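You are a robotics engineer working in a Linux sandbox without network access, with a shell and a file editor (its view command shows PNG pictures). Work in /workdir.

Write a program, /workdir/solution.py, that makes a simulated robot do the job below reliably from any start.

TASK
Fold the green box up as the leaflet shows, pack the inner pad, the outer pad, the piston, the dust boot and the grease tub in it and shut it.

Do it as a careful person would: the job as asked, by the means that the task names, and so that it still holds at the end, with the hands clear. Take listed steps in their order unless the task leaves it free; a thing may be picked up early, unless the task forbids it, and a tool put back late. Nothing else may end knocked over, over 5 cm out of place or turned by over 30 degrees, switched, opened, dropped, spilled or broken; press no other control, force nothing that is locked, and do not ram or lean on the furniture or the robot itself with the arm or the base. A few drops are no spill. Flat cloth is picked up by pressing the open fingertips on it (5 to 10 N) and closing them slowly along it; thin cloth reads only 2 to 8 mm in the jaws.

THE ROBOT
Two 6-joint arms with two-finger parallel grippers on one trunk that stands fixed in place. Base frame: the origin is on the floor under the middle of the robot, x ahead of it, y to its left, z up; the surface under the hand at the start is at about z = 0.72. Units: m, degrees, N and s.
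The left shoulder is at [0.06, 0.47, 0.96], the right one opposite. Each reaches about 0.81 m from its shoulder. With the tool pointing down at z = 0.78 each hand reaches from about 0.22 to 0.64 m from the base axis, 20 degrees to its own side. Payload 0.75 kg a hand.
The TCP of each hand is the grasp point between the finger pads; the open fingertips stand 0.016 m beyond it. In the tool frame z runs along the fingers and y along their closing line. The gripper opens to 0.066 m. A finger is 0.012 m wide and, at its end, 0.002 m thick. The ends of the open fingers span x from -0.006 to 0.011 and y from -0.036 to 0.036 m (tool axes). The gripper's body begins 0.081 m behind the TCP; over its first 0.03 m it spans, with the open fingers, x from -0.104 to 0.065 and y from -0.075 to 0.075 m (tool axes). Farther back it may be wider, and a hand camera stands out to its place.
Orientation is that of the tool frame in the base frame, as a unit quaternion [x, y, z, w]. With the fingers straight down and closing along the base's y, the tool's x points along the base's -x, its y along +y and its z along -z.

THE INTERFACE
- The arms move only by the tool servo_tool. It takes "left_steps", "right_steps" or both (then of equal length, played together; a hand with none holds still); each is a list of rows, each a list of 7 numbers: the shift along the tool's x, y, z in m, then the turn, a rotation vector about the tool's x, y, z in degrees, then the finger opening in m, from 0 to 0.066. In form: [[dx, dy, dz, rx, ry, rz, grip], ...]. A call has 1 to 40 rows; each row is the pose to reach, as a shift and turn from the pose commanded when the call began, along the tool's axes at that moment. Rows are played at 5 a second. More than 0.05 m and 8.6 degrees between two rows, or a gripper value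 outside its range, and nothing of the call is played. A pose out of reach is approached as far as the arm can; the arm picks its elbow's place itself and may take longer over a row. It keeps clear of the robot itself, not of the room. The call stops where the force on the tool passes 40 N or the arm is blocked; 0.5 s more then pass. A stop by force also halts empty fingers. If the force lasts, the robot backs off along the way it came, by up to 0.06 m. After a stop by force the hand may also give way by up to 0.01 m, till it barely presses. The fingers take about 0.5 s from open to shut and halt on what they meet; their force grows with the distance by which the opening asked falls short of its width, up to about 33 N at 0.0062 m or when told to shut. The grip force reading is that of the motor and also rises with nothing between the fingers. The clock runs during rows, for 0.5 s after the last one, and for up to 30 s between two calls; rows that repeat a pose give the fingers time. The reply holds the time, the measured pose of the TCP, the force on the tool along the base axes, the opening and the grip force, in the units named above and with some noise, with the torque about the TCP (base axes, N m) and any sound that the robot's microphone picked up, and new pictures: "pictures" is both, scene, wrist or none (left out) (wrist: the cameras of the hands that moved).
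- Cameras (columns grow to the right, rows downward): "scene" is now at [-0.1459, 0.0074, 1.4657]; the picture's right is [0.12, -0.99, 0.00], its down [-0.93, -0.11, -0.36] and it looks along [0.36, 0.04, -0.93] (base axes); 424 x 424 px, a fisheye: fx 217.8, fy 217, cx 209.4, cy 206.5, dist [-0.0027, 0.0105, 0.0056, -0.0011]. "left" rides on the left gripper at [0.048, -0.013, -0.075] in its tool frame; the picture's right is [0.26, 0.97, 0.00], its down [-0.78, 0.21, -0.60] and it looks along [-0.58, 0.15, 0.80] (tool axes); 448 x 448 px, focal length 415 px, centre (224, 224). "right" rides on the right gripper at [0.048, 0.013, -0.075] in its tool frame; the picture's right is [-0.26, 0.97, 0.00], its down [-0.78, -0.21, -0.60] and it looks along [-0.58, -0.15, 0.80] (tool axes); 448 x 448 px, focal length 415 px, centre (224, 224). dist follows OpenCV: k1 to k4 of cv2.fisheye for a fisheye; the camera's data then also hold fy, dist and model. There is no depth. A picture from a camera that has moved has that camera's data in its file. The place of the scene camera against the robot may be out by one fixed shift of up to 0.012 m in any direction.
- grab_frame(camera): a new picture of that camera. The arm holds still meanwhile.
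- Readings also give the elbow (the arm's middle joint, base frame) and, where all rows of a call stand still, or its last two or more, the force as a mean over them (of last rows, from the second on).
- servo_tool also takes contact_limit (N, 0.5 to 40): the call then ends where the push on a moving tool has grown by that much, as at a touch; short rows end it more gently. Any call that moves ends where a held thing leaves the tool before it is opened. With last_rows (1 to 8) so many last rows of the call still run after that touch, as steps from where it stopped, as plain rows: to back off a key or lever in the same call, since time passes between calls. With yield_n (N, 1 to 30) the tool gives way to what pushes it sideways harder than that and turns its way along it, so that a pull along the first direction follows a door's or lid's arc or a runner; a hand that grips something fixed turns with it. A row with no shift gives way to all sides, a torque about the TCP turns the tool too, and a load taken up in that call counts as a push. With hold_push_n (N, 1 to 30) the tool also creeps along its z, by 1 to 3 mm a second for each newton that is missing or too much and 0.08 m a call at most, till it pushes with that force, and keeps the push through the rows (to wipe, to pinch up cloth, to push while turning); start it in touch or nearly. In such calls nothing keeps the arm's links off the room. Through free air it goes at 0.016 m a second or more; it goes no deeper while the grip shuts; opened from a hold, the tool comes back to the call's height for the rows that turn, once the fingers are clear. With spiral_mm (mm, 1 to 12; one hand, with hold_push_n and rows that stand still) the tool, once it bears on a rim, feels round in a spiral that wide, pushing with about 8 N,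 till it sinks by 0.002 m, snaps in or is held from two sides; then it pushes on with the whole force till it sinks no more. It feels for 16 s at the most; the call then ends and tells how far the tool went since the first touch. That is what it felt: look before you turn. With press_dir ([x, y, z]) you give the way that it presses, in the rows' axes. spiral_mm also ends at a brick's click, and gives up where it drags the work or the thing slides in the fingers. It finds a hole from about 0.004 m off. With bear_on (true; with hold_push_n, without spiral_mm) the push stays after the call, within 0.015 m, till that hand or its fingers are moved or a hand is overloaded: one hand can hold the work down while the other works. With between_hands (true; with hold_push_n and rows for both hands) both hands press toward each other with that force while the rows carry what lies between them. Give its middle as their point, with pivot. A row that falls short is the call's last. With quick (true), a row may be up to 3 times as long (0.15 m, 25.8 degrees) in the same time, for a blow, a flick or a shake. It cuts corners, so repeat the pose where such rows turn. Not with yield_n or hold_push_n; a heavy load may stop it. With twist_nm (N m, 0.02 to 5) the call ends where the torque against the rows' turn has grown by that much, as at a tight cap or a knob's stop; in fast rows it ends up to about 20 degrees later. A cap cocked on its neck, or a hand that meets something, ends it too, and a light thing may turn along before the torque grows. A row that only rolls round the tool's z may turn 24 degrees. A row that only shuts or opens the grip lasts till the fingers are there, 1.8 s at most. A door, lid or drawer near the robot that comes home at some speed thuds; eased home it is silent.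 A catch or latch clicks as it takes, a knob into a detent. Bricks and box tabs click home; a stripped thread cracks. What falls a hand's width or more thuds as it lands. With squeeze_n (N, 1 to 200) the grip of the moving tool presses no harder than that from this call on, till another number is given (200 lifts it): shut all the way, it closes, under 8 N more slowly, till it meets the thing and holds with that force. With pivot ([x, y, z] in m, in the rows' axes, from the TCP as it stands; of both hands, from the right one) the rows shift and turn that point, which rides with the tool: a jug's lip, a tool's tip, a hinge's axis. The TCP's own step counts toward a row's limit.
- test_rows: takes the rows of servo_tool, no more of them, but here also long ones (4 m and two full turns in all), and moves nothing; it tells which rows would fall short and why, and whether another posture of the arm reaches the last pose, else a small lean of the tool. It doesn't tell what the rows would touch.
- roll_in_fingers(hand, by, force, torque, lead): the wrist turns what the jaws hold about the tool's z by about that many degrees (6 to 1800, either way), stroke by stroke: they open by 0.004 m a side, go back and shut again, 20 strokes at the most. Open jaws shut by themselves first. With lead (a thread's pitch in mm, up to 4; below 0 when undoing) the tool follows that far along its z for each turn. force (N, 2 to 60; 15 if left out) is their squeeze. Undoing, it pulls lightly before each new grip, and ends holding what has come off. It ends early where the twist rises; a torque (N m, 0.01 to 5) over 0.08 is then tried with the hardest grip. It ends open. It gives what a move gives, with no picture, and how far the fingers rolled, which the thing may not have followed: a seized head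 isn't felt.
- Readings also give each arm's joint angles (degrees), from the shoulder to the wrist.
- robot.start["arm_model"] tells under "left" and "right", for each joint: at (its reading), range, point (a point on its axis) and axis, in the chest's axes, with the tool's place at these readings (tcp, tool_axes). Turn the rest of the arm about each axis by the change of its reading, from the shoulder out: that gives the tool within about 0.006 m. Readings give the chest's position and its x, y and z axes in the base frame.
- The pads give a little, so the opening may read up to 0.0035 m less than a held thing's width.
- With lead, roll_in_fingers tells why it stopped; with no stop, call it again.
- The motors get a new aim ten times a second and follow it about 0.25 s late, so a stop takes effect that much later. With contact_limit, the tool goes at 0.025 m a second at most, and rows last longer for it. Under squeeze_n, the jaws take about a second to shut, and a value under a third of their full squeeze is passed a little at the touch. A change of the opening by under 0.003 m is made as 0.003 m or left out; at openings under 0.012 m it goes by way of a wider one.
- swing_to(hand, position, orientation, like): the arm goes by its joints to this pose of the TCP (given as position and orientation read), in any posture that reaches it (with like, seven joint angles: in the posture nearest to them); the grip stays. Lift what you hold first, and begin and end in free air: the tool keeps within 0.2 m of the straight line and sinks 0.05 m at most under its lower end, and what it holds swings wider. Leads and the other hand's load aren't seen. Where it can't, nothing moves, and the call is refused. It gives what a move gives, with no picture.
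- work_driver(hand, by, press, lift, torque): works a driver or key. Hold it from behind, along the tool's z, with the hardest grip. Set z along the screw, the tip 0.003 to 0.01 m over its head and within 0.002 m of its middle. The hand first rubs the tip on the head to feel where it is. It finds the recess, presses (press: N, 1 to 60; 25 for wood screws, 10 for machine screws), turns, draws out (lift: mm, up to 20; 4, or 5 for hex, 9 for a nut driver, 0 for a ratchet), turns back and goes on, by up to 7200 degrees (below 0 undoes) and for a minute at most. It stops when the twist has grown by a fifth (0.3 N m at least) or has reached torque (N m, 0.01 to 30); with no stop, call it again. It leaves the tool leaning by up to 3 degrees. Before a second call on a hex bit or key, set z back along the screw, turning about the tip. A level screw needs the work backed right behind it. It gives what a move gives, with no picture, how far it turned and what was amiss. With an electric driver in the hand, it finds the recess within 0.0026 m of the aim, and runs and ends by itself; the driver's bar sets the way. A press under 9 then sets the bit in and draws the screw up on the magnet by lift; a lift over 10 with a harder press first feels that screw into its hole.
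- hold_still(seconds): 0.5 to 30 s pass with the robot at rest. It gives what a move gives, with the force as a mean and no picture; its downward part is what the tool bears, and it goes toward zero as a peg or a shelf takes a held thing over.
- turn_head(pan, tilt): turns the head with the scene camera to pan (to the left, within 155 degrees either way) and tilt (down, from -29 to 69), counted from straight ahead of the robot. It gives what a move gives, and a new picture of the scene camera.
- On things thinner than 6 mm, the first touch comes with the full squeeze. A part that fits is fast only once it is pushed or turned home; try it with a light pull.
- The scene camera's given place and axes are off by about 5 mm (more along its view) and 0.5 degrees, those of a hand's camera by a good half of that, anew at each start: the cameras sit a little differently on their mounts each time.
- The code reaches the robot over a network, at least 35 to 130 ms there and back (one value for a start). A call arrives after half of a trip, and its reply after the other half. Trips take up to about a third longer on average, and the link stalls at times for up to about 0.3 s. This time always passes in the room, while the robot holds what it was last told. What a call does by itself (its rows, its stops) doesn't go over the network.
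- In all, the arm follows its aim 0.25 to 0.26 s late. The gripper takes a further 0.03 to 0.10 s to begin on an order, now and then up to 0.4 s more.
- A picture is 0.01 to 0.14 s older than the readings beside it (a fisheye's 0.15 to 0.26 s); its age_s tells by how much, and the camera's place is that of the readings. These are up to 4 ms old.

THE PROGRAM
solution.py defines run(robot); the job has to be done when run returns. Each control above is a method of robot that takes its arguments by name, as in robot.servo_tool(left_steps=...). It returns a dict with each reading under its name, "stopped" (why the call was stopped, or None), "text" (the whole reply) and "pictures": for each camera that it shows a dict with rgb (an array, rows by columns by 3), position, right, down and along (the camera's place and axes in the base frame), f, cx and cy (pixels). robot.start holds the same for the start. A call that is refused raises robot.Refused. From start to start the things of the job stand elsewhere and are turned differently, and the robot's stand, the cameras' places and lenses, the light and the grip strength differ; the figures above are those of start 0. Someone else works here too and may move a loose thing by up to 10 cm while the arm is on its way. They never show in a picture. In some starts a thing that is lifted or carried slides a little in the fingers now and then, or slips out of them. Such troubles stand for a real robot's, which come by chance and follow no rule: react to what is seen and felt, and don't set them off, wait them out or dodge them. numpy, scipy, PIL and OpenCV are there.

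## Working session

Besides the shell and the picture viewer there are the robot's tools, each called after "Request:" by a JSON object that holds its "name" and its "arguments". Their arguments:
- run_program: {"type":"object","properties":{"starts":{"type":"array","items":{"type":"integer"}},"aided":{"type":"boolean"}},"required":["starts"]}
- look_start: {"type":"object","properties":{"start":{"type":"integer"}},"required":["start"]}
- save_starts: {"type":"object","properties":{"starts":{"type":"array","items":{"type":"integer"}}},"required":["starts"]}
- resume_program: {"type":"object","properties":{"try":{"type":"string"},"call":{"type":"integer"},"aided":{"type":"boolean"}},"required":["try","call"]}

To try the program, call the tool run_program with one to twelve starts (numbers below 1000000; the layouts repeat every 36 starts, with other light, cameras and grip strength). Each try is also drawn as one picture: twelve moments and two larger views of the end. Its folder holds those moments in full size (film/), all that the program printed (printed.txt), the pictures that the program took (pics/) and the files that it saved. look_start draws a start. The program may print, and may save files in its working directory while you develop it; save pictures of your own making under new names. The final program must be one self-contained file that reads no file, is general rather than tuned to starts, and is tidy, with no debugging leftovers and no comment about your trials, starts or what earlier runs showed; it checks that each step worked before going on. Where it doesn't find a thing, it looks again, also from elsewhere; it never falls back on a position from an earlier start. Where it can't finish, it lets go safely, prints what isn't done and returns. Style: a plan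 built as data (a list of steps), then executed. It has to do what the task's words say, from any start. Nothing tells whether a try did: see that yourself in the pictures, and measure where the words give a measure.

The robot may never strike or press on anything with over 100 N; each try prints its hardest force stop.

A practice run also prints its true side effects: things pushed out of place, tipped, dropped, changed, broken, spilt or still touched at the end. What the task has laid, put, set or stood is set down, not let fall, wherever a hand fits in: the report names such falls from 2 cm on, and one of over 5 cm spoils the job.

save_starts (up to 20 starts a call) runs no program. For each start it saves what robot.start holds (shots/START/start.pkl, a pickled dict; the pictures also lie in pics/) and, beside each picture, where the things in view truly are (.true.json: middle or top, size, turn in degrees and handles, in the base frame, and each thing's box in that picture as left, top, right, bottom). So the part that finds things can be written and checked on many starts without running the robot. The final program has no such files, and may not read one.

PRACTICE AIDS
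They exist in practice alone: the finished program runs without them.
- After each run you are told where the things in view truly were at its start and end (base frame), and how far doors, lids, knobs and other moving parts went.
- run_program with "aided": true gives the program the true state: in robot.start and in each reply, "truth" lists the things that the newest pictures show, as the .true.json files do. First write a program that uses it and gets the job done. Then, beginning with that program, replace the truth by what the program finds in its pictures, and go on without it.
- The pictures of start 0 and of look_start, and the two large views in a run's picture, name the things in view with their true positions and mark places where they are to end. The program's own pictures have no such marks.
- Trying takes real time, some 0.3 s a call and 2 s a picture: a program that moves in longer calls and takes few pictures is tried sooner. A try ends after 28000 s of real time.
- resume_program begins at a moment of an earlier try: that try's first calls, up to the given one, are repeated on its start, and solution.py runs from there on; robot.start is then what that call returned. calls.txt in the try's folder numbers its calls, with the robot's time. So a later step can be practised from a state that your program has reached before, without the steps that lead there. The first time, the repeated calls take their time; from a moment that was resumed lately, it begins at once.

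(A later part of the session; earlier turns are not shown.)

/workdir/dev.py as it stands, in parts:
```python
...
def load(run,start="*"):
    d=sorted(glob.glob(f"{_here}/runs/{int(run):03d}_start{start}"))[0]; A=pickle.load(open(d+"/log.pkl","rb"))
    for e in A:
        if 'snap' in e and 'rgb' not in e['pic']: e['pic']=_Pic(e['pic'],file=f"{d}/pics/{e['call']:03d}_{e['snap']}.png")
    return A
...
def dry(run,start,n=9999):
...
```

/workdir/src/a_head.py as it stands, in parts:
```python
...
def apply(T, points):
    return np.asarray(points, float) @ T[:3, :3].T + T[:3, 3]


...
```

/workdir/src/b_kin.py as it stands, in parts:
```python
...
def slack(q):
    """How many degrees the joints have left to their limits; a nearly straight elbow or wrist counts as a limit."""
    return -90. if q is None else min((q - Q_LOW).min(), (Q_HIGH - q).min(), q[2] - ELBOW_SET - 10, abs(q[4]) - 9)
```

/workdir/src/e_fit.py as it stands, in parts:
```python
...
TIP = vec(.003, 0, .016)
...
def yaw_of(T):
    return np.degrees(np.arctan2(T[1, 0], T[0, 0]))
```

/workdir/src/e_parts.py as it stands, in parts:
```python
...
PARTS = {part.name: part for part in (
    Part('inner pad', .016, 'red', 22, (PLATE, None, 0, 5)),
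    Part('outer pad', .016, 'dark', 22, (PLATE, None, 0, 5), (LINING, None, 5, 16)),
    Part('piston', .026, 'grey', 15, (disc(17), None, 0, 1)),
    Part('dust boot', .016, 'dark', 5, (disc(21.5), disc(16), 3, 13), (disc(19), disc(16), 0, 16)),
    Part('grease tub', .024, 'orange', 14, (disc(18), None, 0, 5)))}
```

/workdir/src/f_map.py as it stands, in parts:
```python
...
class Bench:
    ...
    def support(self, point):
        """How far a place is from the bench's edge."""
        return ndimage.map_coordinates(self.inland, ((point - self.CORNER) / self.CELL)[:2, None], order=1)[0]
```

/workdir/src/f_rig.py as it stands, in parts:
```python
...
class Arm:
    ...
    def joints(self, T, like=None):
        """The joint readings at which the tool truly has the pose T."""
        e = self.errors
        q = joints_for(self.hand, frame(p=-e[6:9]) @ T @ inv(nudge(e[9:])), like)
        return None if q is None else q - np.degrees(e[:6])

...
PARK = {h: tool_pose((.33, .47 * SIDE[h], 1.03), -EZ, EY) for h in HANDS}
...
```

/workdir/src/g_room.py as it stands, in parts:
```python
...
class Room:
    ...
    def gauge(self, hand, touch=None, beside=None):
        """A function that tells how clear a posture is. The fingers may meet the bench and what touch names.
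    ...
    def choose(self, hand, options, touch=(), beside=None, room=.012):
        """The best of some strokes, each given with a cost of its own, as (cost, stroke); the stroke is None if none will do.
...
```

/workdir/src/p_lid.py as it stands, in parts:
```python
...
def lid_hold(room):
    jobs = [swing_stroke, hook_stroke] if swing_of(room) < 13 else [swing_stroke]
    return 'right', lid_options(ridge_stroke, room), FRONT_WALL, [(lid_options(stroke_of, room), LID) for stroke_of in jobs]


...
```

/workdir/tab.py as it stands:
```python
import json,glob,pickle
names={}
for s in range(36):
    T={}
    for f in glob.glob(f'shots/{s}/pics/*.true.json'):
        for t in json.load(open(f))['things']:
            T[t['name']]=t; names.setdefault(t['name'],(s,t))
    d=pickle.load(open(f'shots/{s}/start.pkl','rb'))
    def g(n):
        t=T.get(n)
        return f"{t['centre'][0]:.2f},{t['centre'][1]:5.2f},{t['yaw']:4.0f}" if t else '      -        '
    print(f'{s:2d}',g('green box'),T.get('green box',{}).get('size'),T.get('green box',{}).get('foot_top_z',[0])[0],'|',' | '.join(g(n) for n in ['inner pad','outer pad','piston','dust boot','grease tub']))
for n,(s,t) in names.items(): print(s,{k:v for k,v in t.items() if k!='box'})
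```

```bash
cd /workdir && cat tools_d1.py; sed -n 50,80p dev.py; cat src/b_kin.py | sed -n 1,12p; sed -n 44,52p src/b_kin.py; python3 tab.py 2>/dev/null | head -40 | cut -c1-150
```

```text
import sys; sys.path.insert(0,'/workdir')
import dev; from dev import *
import time
def fake(room,name,move):
    if move is None: raise Trouble('no hand can move '+name)
    room.parts[name]=move[2]
def insp(room,hand,worked=(),near=()):
    room.unsure|=set(worked)
    for n in room.unsure:
        for m in CHAIN.get(n,(n,)): room.angles.setdefault(m,0.)
    loose = loose_folds(room)
    frames = panel_frames(room.angles); t=time.time()
    target = apply(room.box, np.mean([apply(frames[name], (*PANELS[name][3].mean(0), 0)) for name in near or worked or ('floor',)], 0))
    if 'back' in worked or len(sys.argv)>3:
        o=viewpoints(room,hand,target,loose,worked); room.rig.look=lambda c:1; ok=look_from(room,hand,o); print('   inspect',worked,len(o),ok,room.note[:28],(room.rig.arm[hand].aim@CAMERA[hand])[:3,2].round(2),'%.1fs'%(time.time()-t))
    room.unsure=set()
    if room.angles.get('top')==80: room.rig.clicks=2
dev.move_part=fake; dev.confirm=lambda r:None; dev.inspect=insp; dev.still_in_place=lambda r:True
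run,start=int(sys.argv[1]),int(sys.argv[2])
n=min(e['n'] for e in load(run,start) if 'reply' in e and e['state'] and pickle.loads(e['state']).get('step',2)>=2 and len(pickle.loads(e['state'])['parts'])==5)
rig,room=dry(run,start,n); room.unsure=set(); room.stages={}
if run<73:
    b=room.bench; H=np.round(b.heights/b.CELL); things,c=ndimage.label(H>0); w=2*ndimage.maximum(ndimage.distance_transform_edt(H>0),things,np.arange(c+1))
    H=np.maximum(H,ndimage.grey_dilation(np.where((w[things]<6.5)&(H>3),H,0),footprint=np.hypot(*np.indices((7,7))-3)<3.2))
    room.bench=unpack_bench(dict(top=b.top,bare=b.bare&(H==0),heights=H)); cv2.imwrite(f'v/map{start}.png',map_picture(room.bench,3)[...,::-1])
dev.find_again=lambda r,n:None
class R: Refused=KeyboardInterrupt; n=0
rig.robot=R
t=time.time(); print(carry_out(room,2), rig.rows//5, time.time()-t)
def fresh(box,angles,src=(65,0),parts=False):
    if src not in _base: _base[src]=dry(*src)
    rig,room=_base[src]; room.box=frame(turn(EZ,box[2]),(box[0],box[1],TABLE)); room.angles=dict(angles)
    if not parts: room.parts={}
    for h,a in rig.arm.items(): a.q=a.goal=a.joints(PARK[h]); a.command=PARK[h]; a.grip=a.width=0.
    return rig,room
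def trial(box,angles,f,src=(65,0)):
    import io,contextlib,re
    rig,room=fresh(box,angles,src); o=io.StringIO()
    with contextlib.redirect_stdout(o):
        try: r=f(room)
        except Trouble as e: r=np.inf
    if r is None: r=sum(map(float,re.findall(r'cost (\S+)',o.getvalue())))
    return '  -  ' if r>99 else '%5.1f'%r
def table(title,angles,fs,xs=(.36,.38,.40,.42),ys=(-.02,.02,.06,.1,.14,.18),yaw=0,src=(65,0)):
    print(title,'yaw',yaw,'| y',ys)
    for x in xs: print('%.2f'%x,' | '.join(''.join(trial((x,y,yaw),angles,f,src) for y in ys) for f in fs),flush=True)
def map_picture(b,k=3):
    im=cv2.applyColorMap(np.clip(b.heights*255/.16,0,255).astype(np.uint8),cv2.COLORMAP_JET)[...,::-1].copy()
    im[b.heights==0]=(90,90,90); im[b.bare]=(230,210,170); im[~b.top]=0
    im=cv2.resize(im[::-1,::-1],None,fx=k,fy=k,interpolation=cv2.INTER_NEAREST)
    for y in np.arange(-.7,.7,.1): im[::6,int((.757-y)/.006*k)]=255 if abs(y)>.01 else (255,0,255)
    for x in np.arange(.2,.8,.1): im[int((.877-x)/.006*k),::6]=255
    return im
def why(room,hand,stroke,touch):
    arm,other=room.rig.arm[hand],room.rig.arm[OTHER[hand]]; js=[None]
    for w in stroke: js.append(arm.joints(w.pose,js[-1]))
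    js=js[1:]; s=[slack(q) for q in js]; k=int(np.argmin(s)); out='slack %.0f@%d %s'%(s[k],k,None if js[k] is None else js[k].round())
    others=arm_balls(other,other.q,other.width); G={}
    for k,(q,w) in enumerate(zip(js,stroke)):
        if q is None: continue
# ---------------------------------------------------------------- the arms' geometry

UPPER, ELBOW_SET, FORE, HAND = np.hypot(.3, .06), np.degrees(np.arctan2(.06, .3)), .3, .2
Q_LOW, Q_HIGH = vec(-175, -104, 2, -175, -105, -175), vec(175, 70, 178, 175, 126, 175)
SIDE = {'left': 1., 'right': -1.}
SHOULDER = {h: vec(.06, .47 * SIDE[h], .96) for h in HANDS}


def links(hand, q):
    """The tool's pose, and a point and the axis of each joint, at the joint angles q (degrees)."""
    s = SIDE[hand]
    A = turn(EZ, -s * q[0])


def slack(q):
    """How many degrees the joints have left to their limits; a nearly straight elbow or wrist counts as a limit."""
    return -90. if q is None else min((q - Q_LOW).min(), (Q_HIGH - q).min(), q[2] - ELBOW_SET - 10, abs(q[4]) - 9)


 0 0.38, 0.18,  -1 [0.203, 0.153, 0.003] 0.72 | 0.49,-0.06, 117 | 0.58,-0.13,  77 | 0.51,-0.17,  29 | 0.36,-0.13, -50 | 0.39,-0.05,-138
 1 0.31, 0.14,   7 [0.203, 0.153, 0.003] 0.72 | 0.31,-0.09,  15 | 0.41,-0.19, -22 | 0.25,-0.19,  21 | 0.42,-0.11, -74 | 0.56,-0.16, 153
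 2 0.31, 0.18,  51 [0.203, 0.153, 0.003] 0.72 | 0.48,-0.07,  57 | 0.61, 0.07, 152 | 0.59,-0.08,  -5 | 0.52,-0.15, -23 | 0.53, 0.03, -35
 3 0.46, 0.10,  -3 [0.203, 0.153, 0.003] 0.72 | 0.35,-0.16, -23 | 0.47,-0.20, -87 | 0.34,-0.24,-123 | 0.55,-0.17,  -4 | 0.63,-0.19,-150
 4 0.43, 0.20,  11 [0.203, 0.153, 0.003] 0.72 | 0.52,-0.11, 172 | 0.32,-0.06,  14 | 0.25,-0.16,-134 | 0.35,-0.13,  -7 | 0.48,-0.04,-131
 5 0.43, 0.16,   2 [0.203, 0.153, 0.003] 0.72 | 0.31,-0.03,  -6 | 0.42,-0.05, -14 | 0.25,-0.17, -22 | 0.39,-0.13, -58 | 0.60,-0.17, 155
 6 0.41, 0.10, -24 [0.203, 0.153, 0.003] 0.72 | 0.45,-0.16, 179 | 0.67,-0.18, -49 | 0.26,-0.13,  68 | 0.46,-0.24,  80 | 0.33,-0.20, 135
 7 0.31, 0.11, -12 [0.203, 0.153, 0.003] 0.72 | 0.23,-0.13,  -8 | 0.34,-0.13, 124 | 0.53,-0.19, 104 | 0.54,-0.09,  97 | 0.49, 0.01, 131
 8 0.38, 0.15, -15 [0.203, 0.153, 0.003] 0.72 | 0.30,-0.07, 125 | 0.43,-0.07,  -3 | 0.29,-0.17, 142 | 0.50,-0.16, -83 | 0.54, 0.01, 107
 9 0.37, 0.20, -15 [0.203, 0.153, 0.003] 0.72 | 0.37,-0.10,   6 | 0.52,-0.18, -45 | 0.29,-0.12, -91 | 0.56, 0.10,  62 | 0.55,-0.06, 162
10 0.35, 0.17,  -6 [0.203, 0.153, 0.003] 0.72 | 0.26,-0.06,  -1 | 0.44,-0.10, -24 | 0.27,-0.14, -77 | 0.57,-0.07, 113 | 0.33,-0.14, 104
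11 0.39, 0.07, -15 [0.203, 0.153, 0.003] 0.72 | 0.28,-0.19,  72 | 0.39,-0.16, 149 | 0.55,-0.10,-109 | 0.39,-0.25, -16 | 0.54,-0.23, 165
12 0.43, 0.17,  20 [0.203, 0.153, 0.003] 0.72 | 0.41,-0.15, -89 | 0.34,-0.20,-106 | 0.27,-0.22, -47 | 0.51,-0.09,-169 | 0.57,-0.18,  50
13 0.35, 0.21,  12 [0.203, 0.153, 0.003] 0.72 | 0.60,-0.14,  -5 | 0.45,-0.07,-172 | 0.29,-0.06, 160 | 0.35,-0.14, -97 | 0.56, 0.07, 170
14 0.34, 0.21,  23 [0.203, 0.153, 0.003] 0.72 | 0.29,-0.04, -35 | 0.27,-0.14, 151 | 0.38,-0.10,-122 | 0.52,-0.15,-156 | 0.51,-0.05,-131
15 0.38, 0.16, -31 [0.203, 0.153, 0.003] 0.72 | 0.57,-0.02, -23 | 0.57,-0.12,  74 | 0.49,-0.10, -86 | 0.37,-0.13,-113 | 0.26,-0.03, 173
16 0.40, 0.16,  23 [0.203, 0.153, 0.003] 0.72 | 0.33,-0.07, -90 | 0.55,-0.14, -56 | 0.27,-0.08, -75 | 0.46,-0.08, -53 | 0.56,-0.03, -68
17 0.43, 0.11,  -3 [0.203, 0.153, 0.003] 0.72 | 0.27,-0.05, 151 | 0.42,-0.13,  27 | 0.25,-0.16, 159 | 0.59,-0.19,  90 | 0.51,-0.15, -98
18 0.35, 0.16, -32 [0.203, 0.153, 0.003] 0.72 | 0.53,-0.20, -78 | 0.38,-0.07, -21 | 0.31,-0.17, -28 | 0.48,-0.07, -30 | 0.52, 0.03, 109
19 0.41, 0.17,  25 [0.203, 0.153, 0.003] 0.72 | 0.25,-0.07,   7 | 0.55,-0.15, 152 | 0.33,-0.10,-171 | 0.45,-0.14,-167 | 0.24,-0.15,  13
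20 0.33, 0.24, -18 [0.203, 0.153, 0.003] 0.72 | 0.44,-0.14, 130 | 0.30,-0.08, 172 | 0.57,-0.11, 167 | 0.29,-0.15, -20 | 0.44,-0.04, 170
21 0.32, 0.21,  55 [0.203, 0.153, 0.003] 0.72 | 0.43,-0.10,  59 | 0.47, 0.03,  56 | 0.34,-0.03,  12 | 0.63, 0.19,  27 | 0.65, 0.11,  -2
22 0.38, 0.10,  22 [0.203, 0.153, 0.003] 0.72 | 0.27,-0.11, -17 | 0.44,-0.17,   6 | 0.26,-0.22, -30 | 0.52,-0.09,-137 | 0.32,-0.20,  -9
23 0.39, 0.08, -11 [0.203, 0.153, 0.003] 0.72 | 0.35,-0.14,  95 | 0.54,-0.21, 165 | 0.44,-0.22,  12 | 0.59, 0.07,-144 | 0.43,-0.16,-164
24 0.40, 0.22,  28 [0.203, 0.153, 0.003] 0.72 | 0.34,-0.04,   2 | 0.49,-0.07, -98 | 0.28,-0.11, 145 | 0.60,-0.10, -71 | 0.53,-0.20, 116
25 0.35, 0.18, -13 [0.203, 0.153, 0.003] 0.72 | 0.55,-0.05, -11 | 0.40,-0.11,  25 | 0.32,-0.20, -29 | 0.28,-0.11,-139 | 0.53,-0.16,  61
26 0.41, 0.07,  20 [0.203, 0.153, 0.003] 0.72 | 0.28,-0.20,  12 | 0.42,-0.19,-144 | 0.60,-0.17,-131 | 0.52,-0.15, 152 | 0.59,-0.07, 179
27 0.45, 0.22,   2 [0.203, 0.153, 0.003] 0.72 | 0.36,-0.07,-154 | 0.57,-0.07, -42 | 0.32,-0.16,  93 | 0.56,-0.20,  82 | 0.46,-0.04,-124
28 0.43, 0.17,  21 [0.203, 0.153, 0.003] 0.72 | 0.35,-0.08,-111 | 0.27,-0.03,-103 | 0.58,-0.15, -43 | 0.40,-0.17,-171 | 0.44,-0.11, 113
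29 0.34, 0.19,   8 [0.203, 0.153, 0.003] 0.72 | 0.24,-0.11,  83 | 0.59,-0.04,  14 | 0.31,-0.11,-152 | 0.50,-0.02,  70 | 0.26,-0.01,-108
30 0.42, 0.16, -20 [0.203, 0.153, 0.003] 0.72 | 0.29,-0.03,  -2 | 0.46,-0.07,   1 | 0.32,-0.13,-126 | 0.50,-0.19, 127 | 0.58,-0.06,-117
31 0.31, 0.17,  26 [0.203, 0.153, 0.003] 0.72 | 0.52,-0.07, 132 | 0.61, 0.10, -16 | 0.45,-0.09,-106 | 0.54, 0.02,  14 | 0.59,-0.03,   7
32 0.38, 0.18,  -8 [0.203, 0.153, 0.003] 0.72 | 0.31,-0.05, 144 | 0.42,-0.03,   0 | 0.41,-0.13, 118 | 0.55,-0.12,-149 | 0.56,-0.03,  -6
33 0.46, 0.23,  27 [0.203, 0.153, 0.003] 0.72 | 0.28,-0.06, -56 | 0.62,-0.12,   5 | 0.31,-0.14, 172 | 0.49,-0.06, 131 | 0.41,-0.03, -52
34 0.42, 0.02,  -4 [0.203, 0.153, 0.003] 0.72 | 0.28,-0.14, -55 | 0.59,-0.21,-152 | 0.32,-0.27, 165 | 0.40,-0.21,  -4 | 0.61,-0.12,-122
35 0.36, 0.15,  -2 [0.203, 0.153, 0.003] 0.72 | 0.29,-0.09, -61 | 0.40,-0.20,  -1 | 0.27,-0.21,  81 | 0.52,-0.15, -49 | 0.56, 0.08, 135
0 {'name': 'green box', 'centre': [0.376, 0.179, 0.721], 'size': [0.203, 0.153, 0.003], 'yaw': -1.0, 'tilt': 0, 'foot_top_z': [0.72, 0.723]}
0 {'name': 'inner pad', 'centre': [0.486, -0.064, 0.728], 'size': [0.088, 0.042, 0.016], 'yaw': 117.0, 'tilt': 0, 'foot_top_z': [0.72, 0.736]}
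0 {'name': 'green box inside', 'top': [0.376, 0.181, 0.723], 'size': [0.176, 0.116], 'yaw': -1.0}
0 {'name': 'outer pad', 'centre': [0.583, -0.132, 0.728], 'size': [0.088, 0.042, 0.016], 'yaw': 77.0, 'tilt': 0, 'foot_top_z': [0.72, 0.736]}
```

```bash
cd /workdir && cat > /tmp/l1.py <<'E'
import sys; sys.path.insert(0,'/workdir')
from dev import *
rig,room=dry(74,38,749)
print(room.box[:2,3],yaw_of(room.box),{k:round(v) for k,v in room.angles.items()},{k:v[:3,3].round(3) for k,v in room.parts.items()})
for h,a in rig.arm.items(): a.q=a.goal=a.joints(PARK[h])
holder,holds,held,jobs=lid_hold(room)
for o in holds:
    c,s=room.choose(holder,[o],held)
    if s: print('hold',round(c,2),room.note)
for k,(o,t) in enumerate(jobs):
    c,s=room.choose('left',o,t); print('job',k,c,room.note if s else None)
# why
arm=rig.arm['right']
for cost,stroke in holds[:6]:
    cl=room.gauge('right',held); q=None; out=[]
    for w in stroke:
        q=arm.joints(w.pose,q); out.append((round(slack(q)),round(cl(q,w.width)*1000) if q is not None else None, round(room.bench.support(apply(w.pose,TIP))*1000)))
    print(round(cost,2),out)
E
python3 /tmp/l1.py
```

```text
[0.354 0.004] -0.675428110688441 {'sideR': 92, 'bearR': 92, 'fearR': 90, 'sideL': 90, 'bearL': 91, 'fearL': 91, 'front': 91, 'top': 78, 'inner': 100, 'wingL': 90, 'wingR': 96, 'flap': 60, 'back': -1, 'lid': 2} {'inner pad': array([ 0.31 , -0.013,  0.723]), 'outer pad': array([0.324, 0.05 , 0.723]), 'piston': array([0.424, 0.011, 0.723]), 'dust boot': array([ 0.394, -0.029,  0.723]), 'grease tub': array([0.387, 0.042, 0.723])}
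job 0 0.8795336284730865 cost 0.88 slack 12 gap 11 q [  -2.   32.  130.   73.   56. -158.]
job 1 0.32779621249156715 cost 0.33 slack 13 gap 20 q [  -3.   26.  131.   69.   58. -153.]
0.0 [(27, 108, 0), (24, 54, 14), (24, 48, 14), (24, 48, 14), (24, 48, 14)]
0.0 [(26, 110, 0), (23, 54, 13), (23, 48, 13), (23, 48, 13), (23, 48, 13)]
0.53 [(21, 97, 0), (19, 54, 14), (19, 48, 14), (19, 48, 14), (19, 48, 14)]
0.53 [(20, 99, 0), (18, 54, 13), (18, 48, 13), (18, 48, 13), (18, 48, 13)]
0.53 [(34, 110, 0), (30, 54, 14), (30, 48, 14), (30, 48, 14), (30, 48, 14)]
0.53 [(33, 110, 0), (30, 54, 13), (30, 48, 13), (30, 48, 13), (30, 48, 13)]
```

```bash
cd /workdir && cat > /tmp/b1.py <<'E'
import sys; sys.path.insert(0,'/workdir')
from dev import *
# when do things that are not the job's move
for d in sorted(glob.glob('runs/%03d_start*'%int(sys.argv[1]))):
    s=d.split('start')[1]
    if not os.path.exists(d+'/log.pkl'): continue
    last={}; n=0; step=0
    for e in load(sys.argv[1],s):
        if 'reply' in e:
            n=e['n']; step=pickle.loads(e['state']).get('step') if e['state'] else 0
        for t in (e['reply'].get('truth') if 'reply' in e else e.get('truth')) or []:
            if t['name'].startswith('green') or t['name'] in PARTS or 'centre' not in t: continue
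            c=np.array(t['centre'])
            if t['name'] in last and np.linalg.norm(c-last[t['name']][0])>.0025: print(s,t['name'],'moved',((c-last[t['name']][0])*1000).round(),'between calls',last[t['name']][1],n,'step',step)
            last[t['name']]=(c,n)
E
python3 /tmp/b1.py 74; python3 /tmp/b1.py 73; python3 /tmp/b1.py 72
```

```text
38 gold flange nut moved [ 35. -36.   0.] between calls 15 15 step 0
38 gold flange nut moved [-35.  36.   0.] between calls 15 88 step 3
38 gold flange nut moved [ 35. -36.   0.] between calls 88 88 step 3
38 gold flange nut moved [-35.  36.   0.] between calls 88 204 step 5
38 gold flange nut moved [ 35. -36.   0.] between calls 204 204 step 5
38 gold flange nut moved [-35.  36.   0.] between calls 204 234 step 5
38 gold flange nut moved [ 35. -36.   0.] between calls 234 234 step 5
39 gold flange nut moved [  0. -50.   0.] between calls 27 27 step 1
39 gold flange nut moved [ 0. 50.  0.] between calls 27 29 step 1
39 gold flange nut moved [  0. -50.   0.] between calls 29 29 step 1
39 gold flange nut moved [ 0. 50.  0.] between calls 29 33 step 1
39 gold flange nut moved [  0. -50.   0.] between calls 33 33 step 1
39 gold flange nut moved [ 0. 50.  0.] between calls 33 35 step 1
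39 gold flange nut moved [  0. -50.   0.] between calls 35 35 step 1
39 gold flange nut moved [ 0. 50.  0.] between calls 35 36 step 1
39 gold flange nut moved [  0. -50.   0.] between calls 36 36 step 1
39 gold flange nut moved [ 0. 50.  0.] between calls 36 37 step 2
39 gold flange nut moved [  0. -50.   0.] between calls 37 37 step 2
39 gold flange nut moved [ 0. 50.  0.] between calls 37 38 step 3
39 gold flange nut moved [  0. -50.   0.] between calls 38 38 step 3
39 gold flange nut moved [ 0. 50.  0.] between calls 38 39 step 3
39 gold flange nut moved [  0. -50.   0.] between calls 45 45 step 3
39 gold flange nut moved [ 0. 50.  0.] between calls 45 46 step 3
39 gold flange nut moved [  0. -50.   0.] between calls 46 46 step 3
39 gold flange nut moved [ 0. 50.  0.] between calls 46 47 step 3
39 gold flange nut moved [  0. -50.   0.] between calls 47 47 step 3
39 gold flange nut moved [ 0. 50.  0.] between calls 47 48 step 3
39 gold flange nut moved [  0. -50.   0.] between calls 48 48 step 3
39 gold flange nut moved [ 0. 50.  0.] between calls 48 49 step 3
39 gold flange nut moved [  0. -50.   0.] between calls 49 49 step 3
39 gold flange nut moved [ 0. 50.  0.] between calls 49 50 step 3
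39 gold flange nut moved [  0. -50.   0.] between calls 50 50 step 3
39 gold flange nut moved [ 0. 50.  0.] between calls 50 51 step 3
39 gold flange nut moved [  0. -50.   0.] between calls 51 51 step 3
39 gold flange nut moved [ 0. 50.  0.] between calls 51 51 step 3
39 gold flange nut moved [  0. -50.   0.] between calls 51 51 step 3
39 gold flange nut moved [ 0. 50.  0.] between calls 51 53 step 3
39 gold flange nut moved [  0. -50.   0.] between calls 53 53 step 3
39 gold flange nut moved [ 0. 50.  0.] between calls 53 64 step 3
39 gold flange nut moved [  0. -50.   0.] between calls 75 75 step 4
39 leaflet moved [ 10. 674.   0.] between calls 35 418 step 14
39 leaflet moved [ -10. -674.    0.] between calls 435 512 step 17
39 leaflet moved [ 10. 674.   0.] between calls 553 554 step 19
39 leaflet moved [ -10. -674.    0.] between calls 561 572 step 20
39 leaflet moved [ 10. 674.   0.] between calls 573 573 step 20
39 leaflet moved [ -10. -674.    0.] between calls 574 574 step 20
39 leaflet moved [ 10. 674.   0.] between calls 574 574 step 20
39 leaflet moved [ -10. -674.    0.] between calls 574 574 step 20
39 leaflet moved [ 10. 674.   0.] between calls 574 576 step 20
39 leaflet moved [ -10. -674.    0.] between calls 576 576 step 20
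39 leaflet moved [ 10. 674.   0.] between calls 576 577 step 20
39 leaflet moved [ -10. -674.    0.] between calls 577 577 step 20
39 leaflet moved [ 10. 674.   0.] between calls 577 578 step 20
39 leaflet moved [ -10. -674.    0.] between calls 578 578 step 20
39 leaflet moved [ 10. 674.   0.] between calls 578 579 step 20
39 leaflet moved [ -10. -674.    0.] between calls 579 579 step 20
39 leaflet moved [ 10. 674.   0.] between calls 579 580 step 20
39 leaflet moved [ -10. -674.    0.] between calls 580 580 step 20
39 leaflet moved [ 10. 674.   0.] between calls 580 581 step 20
39 leaflet moved [ -10. -674.    0.] between calls 581 581 step 20
39 leaflet moved [ 10. 674.   0.] between calls 581 582 step 20
39 leaflet moved [ -10. -674.    0.] between calls 582 582 step 20
39 leaflet moved [ 10. 674.   0.] between calls 582 633 step 21
43 gold flange nut moved [ 0. 50.  0.] between calls 35 35 step 1
43 gold flange nut moved [  0. -50.   0.] between calls 36 36 step 1
43 gold flange nut moved [ 0. 50.  0.] between calls 36 37 step 1
43 gold flange nut moved [  0. -50.   0.] between calls 37 37 step 1
43 gold flange nut moved [ 0. 50.  0.] between calls 37 38 step 2
43 gold flange nut moved [  0. -50.   0.] between calls 38 38 step 2
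43 gold flange nut moved [ 0. 50.  0.] between calls 38 39 step 3
43 gold flange nut moved [  0. -50.   0.] between calls 39 39 step 3
43 gold flange nut moved [ 0. 50.  0.] between calls 39 40 step 3
43 gold flange nut moved [  0. -50.   0.] between calls 60 60 step 3
43 gold flange nut moved [ 0. 50.  0.] between calls 60 61 step 3
43 gold flange nut moved [  0. -50.   0.] between calls 69 69 step 3
43 gold flange nut moved [ 0. 50.  0.] between calls 69 70 step 3
43 gold flange nut moved [  0. -50.   0.] between calls 70 70 step 3
43 gold flange nut moved [ 0. 50.  0.] between calls 70 71 step 3
43 gold flange nut moved [  0. -50.   0.] between calls 71 71 step 3
43 gold flange nut moved [ 0. 50.  0.] between calls 71 72 step 3
43 gold flange nut moved [  0. -50.   0.] between calls 72 72 step 3
43 gold flange nut moved [ 0. 50.  0.] between calls 72 73 step 3
43 gold flange nut moved [  0. -50.   0.] between calls 73 73 step 3
43 gold flange nut moved [ 0. 50.  0.] between calls 73 73 step 3
43 gold flange nut moved [  0. -50.   0.] between calls 73 73 step 3
43 gold flange nut moved [ 0. 50.  0.] between calls 73 75 step 3
43 gold flange nut moved [  0. -50.   0.] between calls 75 75 step 3
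43 leaflet moved [  4. 692.   0.] between calls 76 77 step 3
43 leaflet moved [  -4. -692.    0.] between calls 87 88 step 3
43 gold flange nut moved [ 0. 50.  0.] between calls 75 96 step 3
43 gold flange nut moved [  0. -50.   0.] between calls 98 98 step 3
43 leaflet moved [  4. 692.   0.] between calls 96 99 step 3
43 leaflet moved [  -4. -692.    0.] between calls 118 131 step 4
43 leaflet moved [  4. 692.   0.] between calls 143 185 step 5
43 leaflet moved [  -4. -692.    0.] between calls 185 188 step 5
43 leaflet moved [  4. 692.   0.] between calls 188 197 step 5
43 leaflet moved [  -4. -692.    0.] between calls 197 200 step 5
43 leaflet moved [  4. 692.   0.] between calls 271 277 step 8
43 leaflet moved [  -4. -692.    0.] between calls 277 294 step 8
43 leaflet moved [  4. 692.   0.] between calls 412 414 step 13
43 leaflet moved [  -4. -692.    0.] between calls 414 424 step 13
43 leaflet moved [  4. 692.   0.] between calls 468 472 step 14
43 leaflet moved [  -4. -692.    0.] between calls 495 500 step 14
43 leaflet moved [  4. 692.   0.] between calls 525 532 step 15
43 leaflet moved [  -4. -692.    0.] between calls 546 551 step 15
43 leaflet moved [  4. 692.   0.] between calls 671 672 step 20
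43 leaflet moved [  -4. -692.    0.] between calls 686 688 step 20
43 leaflet moved [  4. 692.   0.] between calls 693 694 step 20
43 leaflet moved [  -4. -692.    0.] between calls 702 716 step 21
57 gold flange nut moved [ 35. -35.   0.] between calls 15 15 step 0
57 gold flange nut moved [-35.  35.   0.] between calls 15 34 step 1
57 gold flange nut moved [ 35. -35.   0.] between calls 40 40 step 1
57 gold flange nut moved [-35.  35.   0.] between calls 40 41 step 1
57 gold flange nut moved [ 35. -35.   0.] between calls 44 44 step 1
57 gold flange nut moved [-35.  35.   0.] between calls 44 44 step 1
57 gold flange nut moved [ 35. -35.   0.] between calls 44 44 step 1
57 gold flange nut moved [-35.  35.   0.] between calls 44 46 step 1
57 gold flange nut moved [ 35. -35.   0.] between calls 46 46 step 1
57 gold flange nut moved [-35.  35.   0.] between calls 46 46 step 1
57 gold flange nut moved [ 35. -35.   0.] between calls 46 46 step 1
57 gold flange nut moved [-35.  35.   0.] between calls 46 58 step 1
57 gold flange nut moved [ 35. -35.   0.] between calls 58 58 step 1
57 gold flange nut moved [-35.  35.   0.] between calls 58 60 step 1
57 gold flange nut moved [ 35. -35.   0.] between calls 60 60 step 1
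57 gold flange nut moved [-35.  35.   0.] between calls 60 60 step 1
57 gold flange nut moved [ 35. -35.   0.] between calls 60 60 step 1
57 gold flange nut moved [-35.  35.   0.] between calls 60 66 step 1
57 gold flange nut moved [ 35. -35.   0.] between calls 66 66 step 1
57 gold flange nut moved [-35.  35.   0.] between calls 66 70 step 3
57 gold flange nut moved [ 35. -35.   0.] between calls 70 70 step 3
57 gold flange nut moved [-35.  35.   0.] between calls 70 87 step 3
57 gold flange nut moved [ 35. -35.   0.] between calls 87 87 step 3
57 gold flange nut moved [-35.  35.   0.] between calls 87 107 step 3
57 gold flange nut moved [ 35. -35.   0.] between calls 129 129 step 3
57 gold flange nut moved [-35.  35.   0.] between calls 129 131 step 4
57 gold flange nut moved [ 35. -35.   0.] between calls 131 131 step 4
57 leaflet moved [11.  8.  0.] between calls 147 156 step 4
57 leaflet moved [5. 5. 0.] between calls 159 168 step 4
57 leaflet moved [4. 3. 0.] between calls 171 180 step 4
57 gold flange nut moved [-35.  35.   0.] between calls 131 184 step 4
57 gold flange nut moved [ 35. -35.   0.] between calls 184 184 step 4
57 gold flange nut moved [-35.  35.   0.] between calls 184 216 step 4
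57 gold flange nut moved [ 35. -35.   0.] between calls 216 216 step 4
57 gold flange nut moved [-35.  35.   0.] between calls 216 243 step 5
57 gold flange nut moved [ 35. -35.   0.] between calls 243 243 step 5
57 gold flange nut moved [-35.  35.   0.] between calls 243 276 step 5
57 gold flange nut moved [ 35. -35.   0.] between calls 276 276 step 5
57 coolant outlet moved [ 9. -6.  0.] between calls 402 561 step 15
57 gold flange nut moved [-35.  35.   0.] between calls 276 638 step 16
57 gold flange nut moved [ 35. -35.   0.] between calls 638 638 step 16
57 gold flange nut moved [-35.  35.   0.] between calls 638 638 step 16
57 gold flange nut moved [ 35. -35.   0.] between calls 638 638 step 16
57 gold flange nut moved [-35.  35.   0.] between calls 638 640 step 16
57 gold flange nut moved [ 35. -35.   0.] between calls 640 640 step 16
57 gold flange nut moved [-35.  35.   0.] between calls 640 641 step 16
57 gold flange nut moved [ 35. -35.   0.] between calls 641 641 step 16
57 gold flange nut moved [-35.  35.   0.] between calls 641 642 step 16
57 gold flange nut moved [ 35. -35.   0.] between calls 642 642 step 16
57 gold flange nut moved [-35.  35.   0.] between calls 642 643 step 16
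57 gold flange nut moved [ 35. -35.   0.] between calls 643 643 step 16
57 gold flange nut moved [-35.  35.   0.] between calls 643 644 step 16
57 gold flange nut moved [ 35. -35.   0.] between calls 644 644 step 16
57 gold flange nut moved [-35.  35.   0.] between calls 644 645 step 16
57 gold flange nut moved [ 35. -35.   0.] between calls 645 645 step 16
57 gold flange nut moved [-35.  35.   0.] between calls 658 658 step 17
57 gold flange nut moved [ 35. -35.   0.] between calls 658 659 step 17
57 gold flange nut moved [-35.  35.   0.] between calls 659 659 step 17
57 gold flange nut moved [ 35. -35.   0.] between calls 659 659 step 17
57 gold flange nut moved [-35.  35.   0.] between calls 659 659 step 17
57 gold flange nut moved [ 35. -35.   0.] between calls 659 661 step 17
57 gold flange nut moved [-35.  35.   0.] between calls 661 661 step 17
57 gold flange nut moved [ 35. -35.   0.] between calls 661 662 step 17
57 gold flange nut moved [-35.  35.   0.] between calls 662 662 step 17
57 gold flange nut moved [ 35. -35.   0.] between calls 662 663 step 17
57 gold flange nut moved [-35.  35.   0.] between calls 663 663 step 17
57 gold flange nut moved [ 35. -35.   0.] between calls 663 664 step 17
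57 gold flange nut moved [-35.  35.   0.] between calls 664 664 step 17
57 gold flange nut moved [ 35. -35.   0.] between calls 664 665 step 17
57 gold flange nut moved [-35.  35.   0.] between calls 665 665 step 17
57 gold flange nut moved [ 35. -35.   0.] between calls 665 666 step 17
57 gold flange nut moved [-35.  35.   0.] between calls 666 666 step 17
57 gold flange nut moved [ 35. -35.   0.] between calls 667 667 step 17
57 gold flange nut moved [-35.  35.   0.] between calls 667 668 step 17
57 gold flange nut moved [ 35. -35.   0.] between calls 668 668 step 17
57 gold flange nut moved [-35.  35.   0.] between calls 668 669 step 17
57 gold flange nut moved [ 35. -35.   0.] between calls 669 669 step 17
57 gold flange nut moved [-35.  35.   0.] between calls 669 670 step 17
57 gold flange nut moved [ 35. -35.   0.] between calls 670 670 step 17
57 gold flange nut moved [-35.  35.   0.] between calls 670 671 step 17
57 gold flange nut moved [ 35. -35.   0.] between calls 671 671 step 17
57 gold flange nut moved [-35.  35.   0.] between calls 671 672 step 17
57 gold flange nut moved [ 35. -35.   0.] between calls 672 672 step 17
57 gold flange nut moved [-35.  35.   0.] between calls 672 673 step 17
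57 gold flange nut moved [ 35. -35.   0.] between calls 673 673 step 17
57 gold flange nut moved [-35.  35.   0.] between calls 673 674 step 17
57 gold flange nut moved [ 35. -35.   0.] between calls 674 674 step 17
57 gold flange nut moved [-35.  35.   0.] between calls 674 675 step 17
57 gold flange nut moved [ 35. -35.   0.] between calls 675 675 step 17
57 gold flange nut moved [-35.  35.   0.] between calls 675 675 step 17
57 gold flange nut moved [ 35. -35.   0.] between calls 675 675 step 17
57 gold flange nut moved [-35.  35.   0.] between calls 675 678 step 17
57 gold flange nut moved [ 35. -35.   0.] between calls 678 678 step 17
57 gold flange nut moved [-35.  35.   0.] between calls 678 679 step 17
57 gold flange nut moved [ 35. -35.   0.] between calls 679 679 step 17
57 gold flange nut moved [-35.  35.   0.] between calls 679 679 step 17
57 gold flange nut moved [ 35. -35.   0.] between calls 679 679 step 17
57 gold flange nut moved [-35.  35.   0.] between calls 679 681 step 17
57 gold flange nut moved [ 35. -35.   0.] between calls 681 681 step 17
57 gold flange nut moved [-35.  35.   0.] between calls 681 682 step 17
57 gold flange nut moved [ 35. -35.   0.] between calls 682 682 step 17
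57 gold flange nut moved [-35.  35.   0.] between calls 682 683 step 17
57 gold flange nut moved [ 35. -35.   0.] between calls 683 683 step 17
57 gold flange nut moved [-35.  35.   0.] between calls 683 684 step 17
57 gold flange nut moved [ 35. -35.   0.] between calls 684 684 step 17
57 gold flange nut moved [-35.  35.   0.] between calls 684 685 step 17
57 gold flange nut moved [ 35. -35.   0.] between calls 685 685 step 17
57 gold flange nut moved [-35.  35.   0.] between calls 685 686 step 17
57 gold flange nut moved [ 35. -35.   0.] between calls 686 686 step 17
57 gold flange nut moved [-35.  35.   0.] between calls 686 687 step 17
< truncated lines 220-1917 >
...etween calls 231 231 step 9
4 gold flange nut moved [  0. -50.   0.] between calls 231 243 step 9
4 gold flange nut moved [ 0. 50.  0.] between calls 243 243 step 9
4 gold flange nut moved [  0. -50.   0.] between calls 243 276 step 9
4 gold flange nut moved [ 0. 50.  0.] between calls 276 276 step 9
4 gold flange nut moved [  0. -50.   0.] between calls 276 277 step 10
4 gold flange nut moved [ 0. 50.  0.] between calls 277 277 step 10
4 gold flange nut moved [  0. -50.   0.] between calls 277 289 step 10
4 gold flange nut moved [ 0. 50.  0.] between calls 289 289 step 10
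4 gold flange nut moved [  0. -50.   0.] between calls 289 304 step 10
4 gold flange nut moved [ 0. 50.  0.] between calls 304 304 step 10
4 gold flange nut moved [  0. -50.   0.] between calls 304 305 step 11
4 gold flange nut moved [ 0. 50.  0.] between calls 305 305 step 11
4 leaflet moved [  -7. -579.    0.] between calls 539 597 step 20
4 gold flange nut moved [  0. -50.   0.] between calls 690 690 step 24
4 gold flange nut moved [ 0. 50.  0.] between calls 690 692 step 24
4 gold flange nut moved [  0. -50.   0.] between calls 692 692 step 24
4 gold flange nut moved [ 0. 50.  0.] between calls 692 693 step 24
4 gold flange nut moved [  0. -50.   0.] between calls 693 693 step 24
4 gold flange nut moved [ 0. 50.  0.] between calls 693 694 step 24
4 gold flange nut moved [  0. -50.   0.] between calls 694 694 step 24
4 gold flange nut moved [ 0. 50.  0.] between calls 694 695 step 24
4 gold flange nut moved [  0. -50.   0.] between calls 695 695 step 24
4 gold flange nut moved [ 0. 50.  0.] between calls 695 696 step 24
4 gold flange nut moved [  0. -50.   0.] between calls 696 696 step 24
4 gold flange nut moved [ 0. 50.  0.] between calls 696 697 step 24
4 gold flange nut moved [  0. -50.   0.] between calls 697 697 step 24
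4 gold flange nut moved [ 0. 50.  0.] between calls 697 698 step 24
4 gold flange nut moved [  0. -50.   0.] between calls 698 698 step 24
6 gold flange nut moved [  0. -50.   0.] between calls 35 35 step 1
6 gold flange nut moved [ 0. 50.  0.] between calls 35 37 step 1
6 gold flange nut moved [  0. -50.   0.] between calls 37 37 step 1
6 gold flange nut moved [ 0. 50.  0.] between calls 37 38 step 1
6 gold flange nut moved [  0. -50.   0.] between calls 38 38 step 1
6 gold flange nut moved [ 0. 50.  0.] between calls 38 39 step 2
6 gold flange nut moved [  0. -50.   0.] between calls 39 39 step 2
6 gold flange nut moved [ 0. 50.  0.] between calls 39 40 step 3
6 gold flange nut moved [  0. -50.   0.] between calls 40 40 step 3
6 gold flange nut moved [ 0. 50.  0.] between calls 40 50 step 3
6 gold flange nut moved [  0. -50.   0.] between calls 52 52 step 3
6 gold flange nut moved [ 0. 50.  0.] between calls 52 53 step 3
6 gold flange nut moved [  0. -50.   0.] between calls 53 53 step 3
6 leaflet moved [-25. 636.   0.] between calls 53 54 step 3
6 leaflet moved [  25. -636.    0.] between calls 63 64 step 3
6 gold flange nut moved [ 0. 50.  0.] between calls 53 73 step 3
6 gold flange nut moved [  0. -50.   0.] between calls 78 78 step 5
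6 gold flange nut moved [ 0. 50.  0.] between calls 78 90 step 5
6 gold flange nut moved [  0. -50.   0.] between calls 90 90 step 5
6 gold flange nut moved [ 0. 50.  0.] between calls 90 91 step 5
6 gold flange nut moved [  0. -50.   0.] between calls 91 91 step 5
6 gold flange nut moved [ 0. 50.  0.] between calls 91 92 step 5
6 gold flange nut moved [  0. -50.   0.] between calls 92 92 step 5
6 gold flange nut moved [ 0. 50.  0.] between calls 92 93 step 5
6 gold flange nut moved [  0. -50.   0.] between calls 93 93 step 5
6 gold flange nut moved [ 0. 50.  0.] between calls 93 94 step 5
6 gold flange nut moved [  0. -50.   0.] between calls 94 94 step 5
6 gold flange nut moved [ 0. 50.  0.] between calls 94 95 step 5
6 gold flange nut moved [  0. -50.   0.] between calls 95 95 step 5
6 gold flange nut moved [ 0. 50.  0.] between calls 95 96 step 5
6 gold flange nut moved [  0. -50.   0.] between calls 96 96 step 5
6 gold flange nut moved [ 0. 50.  0.] between calls 96 97 step 5
6 gold flange nut moved [  0. -50.   0.] between calls 97 97 step 5
6 gold flange nut moved [ 0. 50.  0.] between calls 97 98 step 5
6 gold flange nut moved [  0. -50.   0.] between calls 98 98 step 5
6 gold flange nut moved [ 0. 50.  0.] between calls 98 98 step 5
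6 gold flange nut moved [  0. -50.   0.] between calls 98 98 step 5
6 gold flange nut moved [ 0. 50.  0.] between calls 98 100 step 6
6 gold flange nut moved [  0. -50.   0.] between calls 100 100 step 6
6 gold flange nut moved [ 0. 50.  0.] between calls 100 101 step 7
6 gold flange nut moved [  0. -50.   0.] between calls 101 101 step 7
6 gold flange nut moved [ 0. 50.  0.] between calls 101 102 step 7
6 gold flange nut moved [  0. -50.   0.] between calls 102 102 step 7
6 gold flange nut moved [ 0. 50.  0.] between calls 102 103 step 7
6 gold flange nut moved [  0. -50.   0.] between calls 113 113 step 7
6 gold flange nut moved [ 0. 50.  0.] between calls 113 114 step 7
6 gold flange nut moved [  0. -50.   0.] between calls 114 114 step 7
6 gold flange nut moved [ 0. 50.  0.] between calls 114 115 step 7
6 gold flange nut moved [  0. -50.   0.] between calls 115 115 step 7
6 gold flange nut moved [ 0. 50.  0.] between calls 115 116 step 7
6 gold flange nut moved [  0. -50.   0.] between calls 116 116 step 7
6 gold flange nut moved [ 0. 50.  0.] between calls 116 117 step 7
6 gold flange nut moved [  0. -50.   0.] between calls 117 117 step 7
6 gold flange nut moved [ 0. 50.  0.] between calls 117 118 step 7
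6 gold flange nut moved [  0. -50.   0.] between calls 118 118 step 7
6 gold flange nut moved [ 0. 50.  0.] between calls 118 119 step 7
6 gold flange nut moved [  0. -50.   0.] between calls 119 119 step 7
6 gold flange nut moved [ 0. 50.  0.] between calls 119 120 step 7
6 gold flange nut moved [  0. -50.   0.] between calls 120 120 step 7
6 gold flange nut moved [ 0. 50.  0.] between calls 120 120 step 7
6 gold flange nut moved [  0. -50.   0.] between calls 120 120 step 7
6 gold flange nut moved [ 0. 50.  0.] between calls 120 122 step 8
6 gold flange nut moved [  0. -50.   0.] between calls 122 122 step 8
6 gold flange nut moved [ 0. 50.  0.] between calls 122 123 step 8
6 gold flange nut moved [  0. -50.   0.] between calls 123 123 step 8
6 leaflet moved [-25. 636.   0.] between calls 77 368 step 14
6 leaflet moved [  25. -636.    0.] between calls 576 606 step 20
8 gold flange nut moved [  0. -50.   0.] between calls 27 27 step 1
8 gold flange nut moved [ 0. 50.  0.] between calls 29 29 step 1
8 gold flange nut moved [  0. -50.   0.] between calls 29 30 step 1
8 gold flange nut moved [ 0. 50.  0.] between calls 30 30 step 1
8 gold flange nut moved [  0. -50.   0.] between calls 30 34 step 1
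8 gold flange nut moved [ 0. 50.  0.] between calls 36 36 step 1
8 gold flange nut moved [  0. -50.   0.] between calls 36 37 step 1
8 gold flange nut moved [ 0. 50.  0.] between calls 37 37 step 1
8 gold flange nut moved [  0. -50.   0.] between calls 37 38 step 2
8 gold flange nut moved [ 0. 50.  0.] between calls 38 38 step 2
8 gold flange nut moved [  0. -50.   0.] between calls 38 39 step 3
8 gold flange nut moved [ 0. 50.  0.] between calls 39 39 step 3
8 gold flange nut moved [  0. -50.   0.] between calls 40 40 step 3
8 gold flange nut moved [ 0. 50.  0.] between calls 40 41 step 3
8 gold flange nut moved [  0. -50.   0.] between calls 50 50 step 3
8 gold flange nut moved [ 0. 50.  0.] between calls 50 51 step 3
8 gold flange nut moved [  0. -50.   0.] between calls 51 51 step 3
8 gold flange nut moved [ 0. 50.  0.] between calls 51 52 step 3
8 gold flange nut moved [  0. -50.   0.] between calls 52 52 step 3
8 gold flange nut moved [ 0. 50.  0.] between calls 52 53 step 3
8 gold flange nut moved [  0. -50.   0.] between calls 53 53 step 3
8 gold flange nut moved [ 0. 50.  0.] between calls 53 54 step 3
8 gold flange nut moved [  0. -50.   0.] between calls 54 54 step 3
8 gold flange nut moved [ 0. 50.  0.] between calls 54 54 step 3
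8 gold flange nut moved [  0. -50.   0.] between calls 54 54 step 3
8 gold flange nut moved [ 0. 50.  0.] between calls 54 56 step 4
8 gold flange nut moved [  0. -50.   0.] between calls 56 56 step 4
8 gold flange nut moved [ 0. 50.  0.] between calls 57 57 step 4
8 gold flange nut moved [  0. -50.   0.] between calls 65 65 step 4
8 gold flange nut moved [ 0. 50.  0.] between calls 65 66 step 4
8 gold flange nut moved [  0. -50.   0.] between calls 66 66 step 4
8 gold flange nut moved [ 0. 50.  0.] between calls 66 67 step 4
8 gold flange nut moved [  0. -50.   0.] between calls 67 67 step 4
8 gold flange nut moved [ 0. 50.  0.] between calls 67 68 step 4
8 gold flange nut moved [  0. -50.   0.] between calls 68 68 step 4
8 gold flange nut moved [ 0. 50.  0.] between calls 68 69 step 4
8 gold flange nut moved [  0. -50.   0.] between calls 69 69 step 4
8 gold flange nut moved [ 0. 50.  0.] between calls 69 70 step 4
8 gold flange nut moved [  0. -50.   0.] between calls 70 70 step 4
8 gold flange nut moved [ 0. 50.  0.] between calls 70 71 step 4
8 gold flange nut moved [  0. -50.   0.] between calls 71 71 step 4
8 gold flange nut moved [ 0. 50.  0.] between calls 71 72 step 4
8 gold flange nut moved [  0. -50.   0.] between calls 72 72 step 4
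8 gold flange nut moved [ 0. 50.  0.] between calls 72 72 step 4
8 gold flange nut moved [  0. -50.   0.] between calls 72 72 step 4
8 gold flange nut moved [ 0. 50.  0.] between calls 72 74 step 5
8 gold flange nut moved [  0. -50.   0.] between calls 74 74 step 5
8 gold flange nut moved [ 0. 50.  0.] between calls 75 75 step 5
8 gold flange nut moved [  0. -50.   0.] between calls 76 76 step 5
8 gold flange nut moved [ 0. 50.  0.] between calls 76 76 step 5
8 gold flange nut moved [  0. -50.   0.] between calls 76 76 step 5
8 gold flange nut moved [ 0. 50.  0.] between calls 76 78 step 5
8 gold flange nut moved [  0. -50.   0.] between calls 78 78 step 5
8 gold flange nut moved [ 0. 50.  0.] between calls 78 79 step 5
8 gold flange nut moved [  0. -50.   0.] between calls 79 79 step 5
8 gold flange nut moved [ 0. 50.  0.] between calls 79 80 step 5
8 gold flange nut moved [  0. -50.   0.] between calls 80 80 step 5
8 gold flange nut moved [ 0. 50.  0.] between calls 80 81 step 5
8 gold flange nut moved [  0. -50.   0.] between calls 81 81 step 5
8 gold flange nut moved [ 0. 50.  0.] between calls 81 82 step 5
8 gold flange nut moved [  0. -50.   0.] between calls 82 82 step 5
8 gold flange nut moved [ 0. 50.  0.] between calls 82 83 step 5
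8 gold flange nut moved [  0. -50.   0.] between calls 83 83 step 5
8 gold flange nut moved [ 0. 50.  0.] between calls 83 84 step 5
8 gold flange nut moved [  0. -50.   0.] between calls 84 84 step 5
8 gold flange nut moved [ 0. 50.  0.] between calls 84 85 step 5
8 gold flange nut moved [  0. -50.   0.] between calls 85 85 step 5
8 gold flange nut moved [ 0. 50.  0.] between calls 85 86 step 5
8 gold flange nut moved [  0. -50.   0.] between calls 86 86 step 5
8 gold flange nut moved [ 0. 50.  0.] between calls 86 87 step 5
8 gold flange nut moved [  0. -50.   0.] between calls 87 87 step 5
8 gold flange nut moved [ 0. 50.  0.] between calls 87 88 step 5
8 gold flange nut moved [  0. -50.   0.] between calls 88 88 step 5
8 gold flange nut moved [ 0. 50.  0.] between calls 88 89 step 5
8 gold flange nut moved [  0. -50.   0.] between calls 89 89 step 5
8 gold flange nut moved [ 0. 50.  0.] between calls 89 90 step 5
8 gold flange nut moved [  0. -50.   0.] between calls 90 90 step 5
8 gold flange nut moved [ 0. 50.  0.] between calls 90 90 step 5
8 gold flange nut moved [  0. -50.   0.] between calls 90 90 step 5
8 gold flange nut moved [ 0. 50.  0.] between calls 90 92 step 6
8 gold flange nut moved [  0. -50.   0.] between calls 92 92 step 6
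8 gold flange nut moved [ 0. 50.  0.] between calls 93 93 step 6
8 gold flange nut moved [  0. -50.   0.] between calls 101 102 step 6
8 gold flange nut moved [ 0. 50.  0.] between calls 102 102 step 6
8 gold flange nut moved [  0. -50.   0.] between calls 102 103 step 6
8 gold flange nut moved [ 0. 50.  0.] between calls 103 103 step 6
8 gold flange nut moved [  0. -50.   0.] between calls 103 104 step 6
8 gold flange nut moved [ 0. 50.  0.] between calls 104 104 step 6
8 gold flange nut moved [  0. -50.   0.] between calls 104 105 step 6
8 gold flange nut moved [ 0. 50.  0.] between calls 105 105 step 6
8 gold flange nut moved [  0. -50.   0.] between calls 105 106 step 6
8 gold flange nut moved [ 0. 50.  0.] between calls 106 106 step 6
8 gold flange nut moved [  0. -50.   0.] between calls 106 107 step 6
8 gold flange nut moved [ 0. 50.  0.] between calls 107 107 step 6
8 gold flange nut moved [  0. -50.   0.] between calls 107 108 step 6
8 gold flange nut moved [ 0. 50.  0.] between calls 108 108 step 6
8 gold flange nut moved [  0. -50.   0.] between calls 108 109 step 6
8 gold flange nut moved [ 0. 50.  0.] between calls 109 109 step 6
8 gold flange nut moved [  0. -50.   0.] between calls 109 109 step 6
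8 gold flange nut moved [ 0. 50.  0.] between calls 109 109 step 6
8 gold flange nut moved [  0. -50.   0.] between calls 109 111 step 7
8 gold flange nut moved [ 0. 50.  0.] between calls 111 111 step 7
8 gold flange nut moved [  0. -50.   0.] between calls 111 112 step 7
8 gold flange nut moved [ 0. 50.  0.] between calls 112 112 step 7
8 leaflet moved [-33. 665.   0.] between calls 111 113 step 7
8 leaflet moved [  33. -665.    0.] between calls 555 559 step 19
8 gold flange nut moved [  0. -50.   0.] between calls 633 633 step 22
8 gold flange nut moved [ 0. 50.  0.] between calls 633 635 step 22
8 gold flange nut moved [  0. -50.   0.] between calls 635 635 step 22
8 gold flange nut moved [ 0. 50.  0.] between calls 635 636 step 22
8 gold flange nut moved [  0. -50.   0.] between calls 636 636 step 22
8 gold flange nut moved [ 0. 50.  0.] between calls 636 637 step 22
8 gold flange nut moved [  0. -50.   0.] between calls 637 637 step 22
8 gold flange nut moved [ 0. 50.  0.] between calls 637 638 step 22
8 gold flange nut moved [  0. -50.   0.] between calls 638 638 step 22
8 gold flange nut moved [ 0. 50.  0.] between calls 638 639 step 22
8 gold flange nut moved [  0. -50.   0.] between calls 639 639 step 22
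8 gold flange nut moved [ 0. 50.  0.] between calls 639 640 step 22
8 gold flange nut moved [  0. -50.   0.] between calls 640 640 step 22
8 gold flange nut moved [ 0. 50.  0.] between calls 640 641 step 22
8 gold flange nut moved [  0. -50.   0.] between calls 641 641 step 22
8 gold flange nut moved [ 0. 50.  0.] between calls 641 642 step 22
8 gold flange nut moved [  0. -50.   0.] between calls 642 642 step 22
8 gold flange nut moved [ 0. 50.  0.] between calls 642 643 step 22
8 rusty thermostat moved [16.  5.  0.] between calls 660 661 step 23
8 leaflet moved [-33. 665.   0.] between calls 664 677 step 24
```

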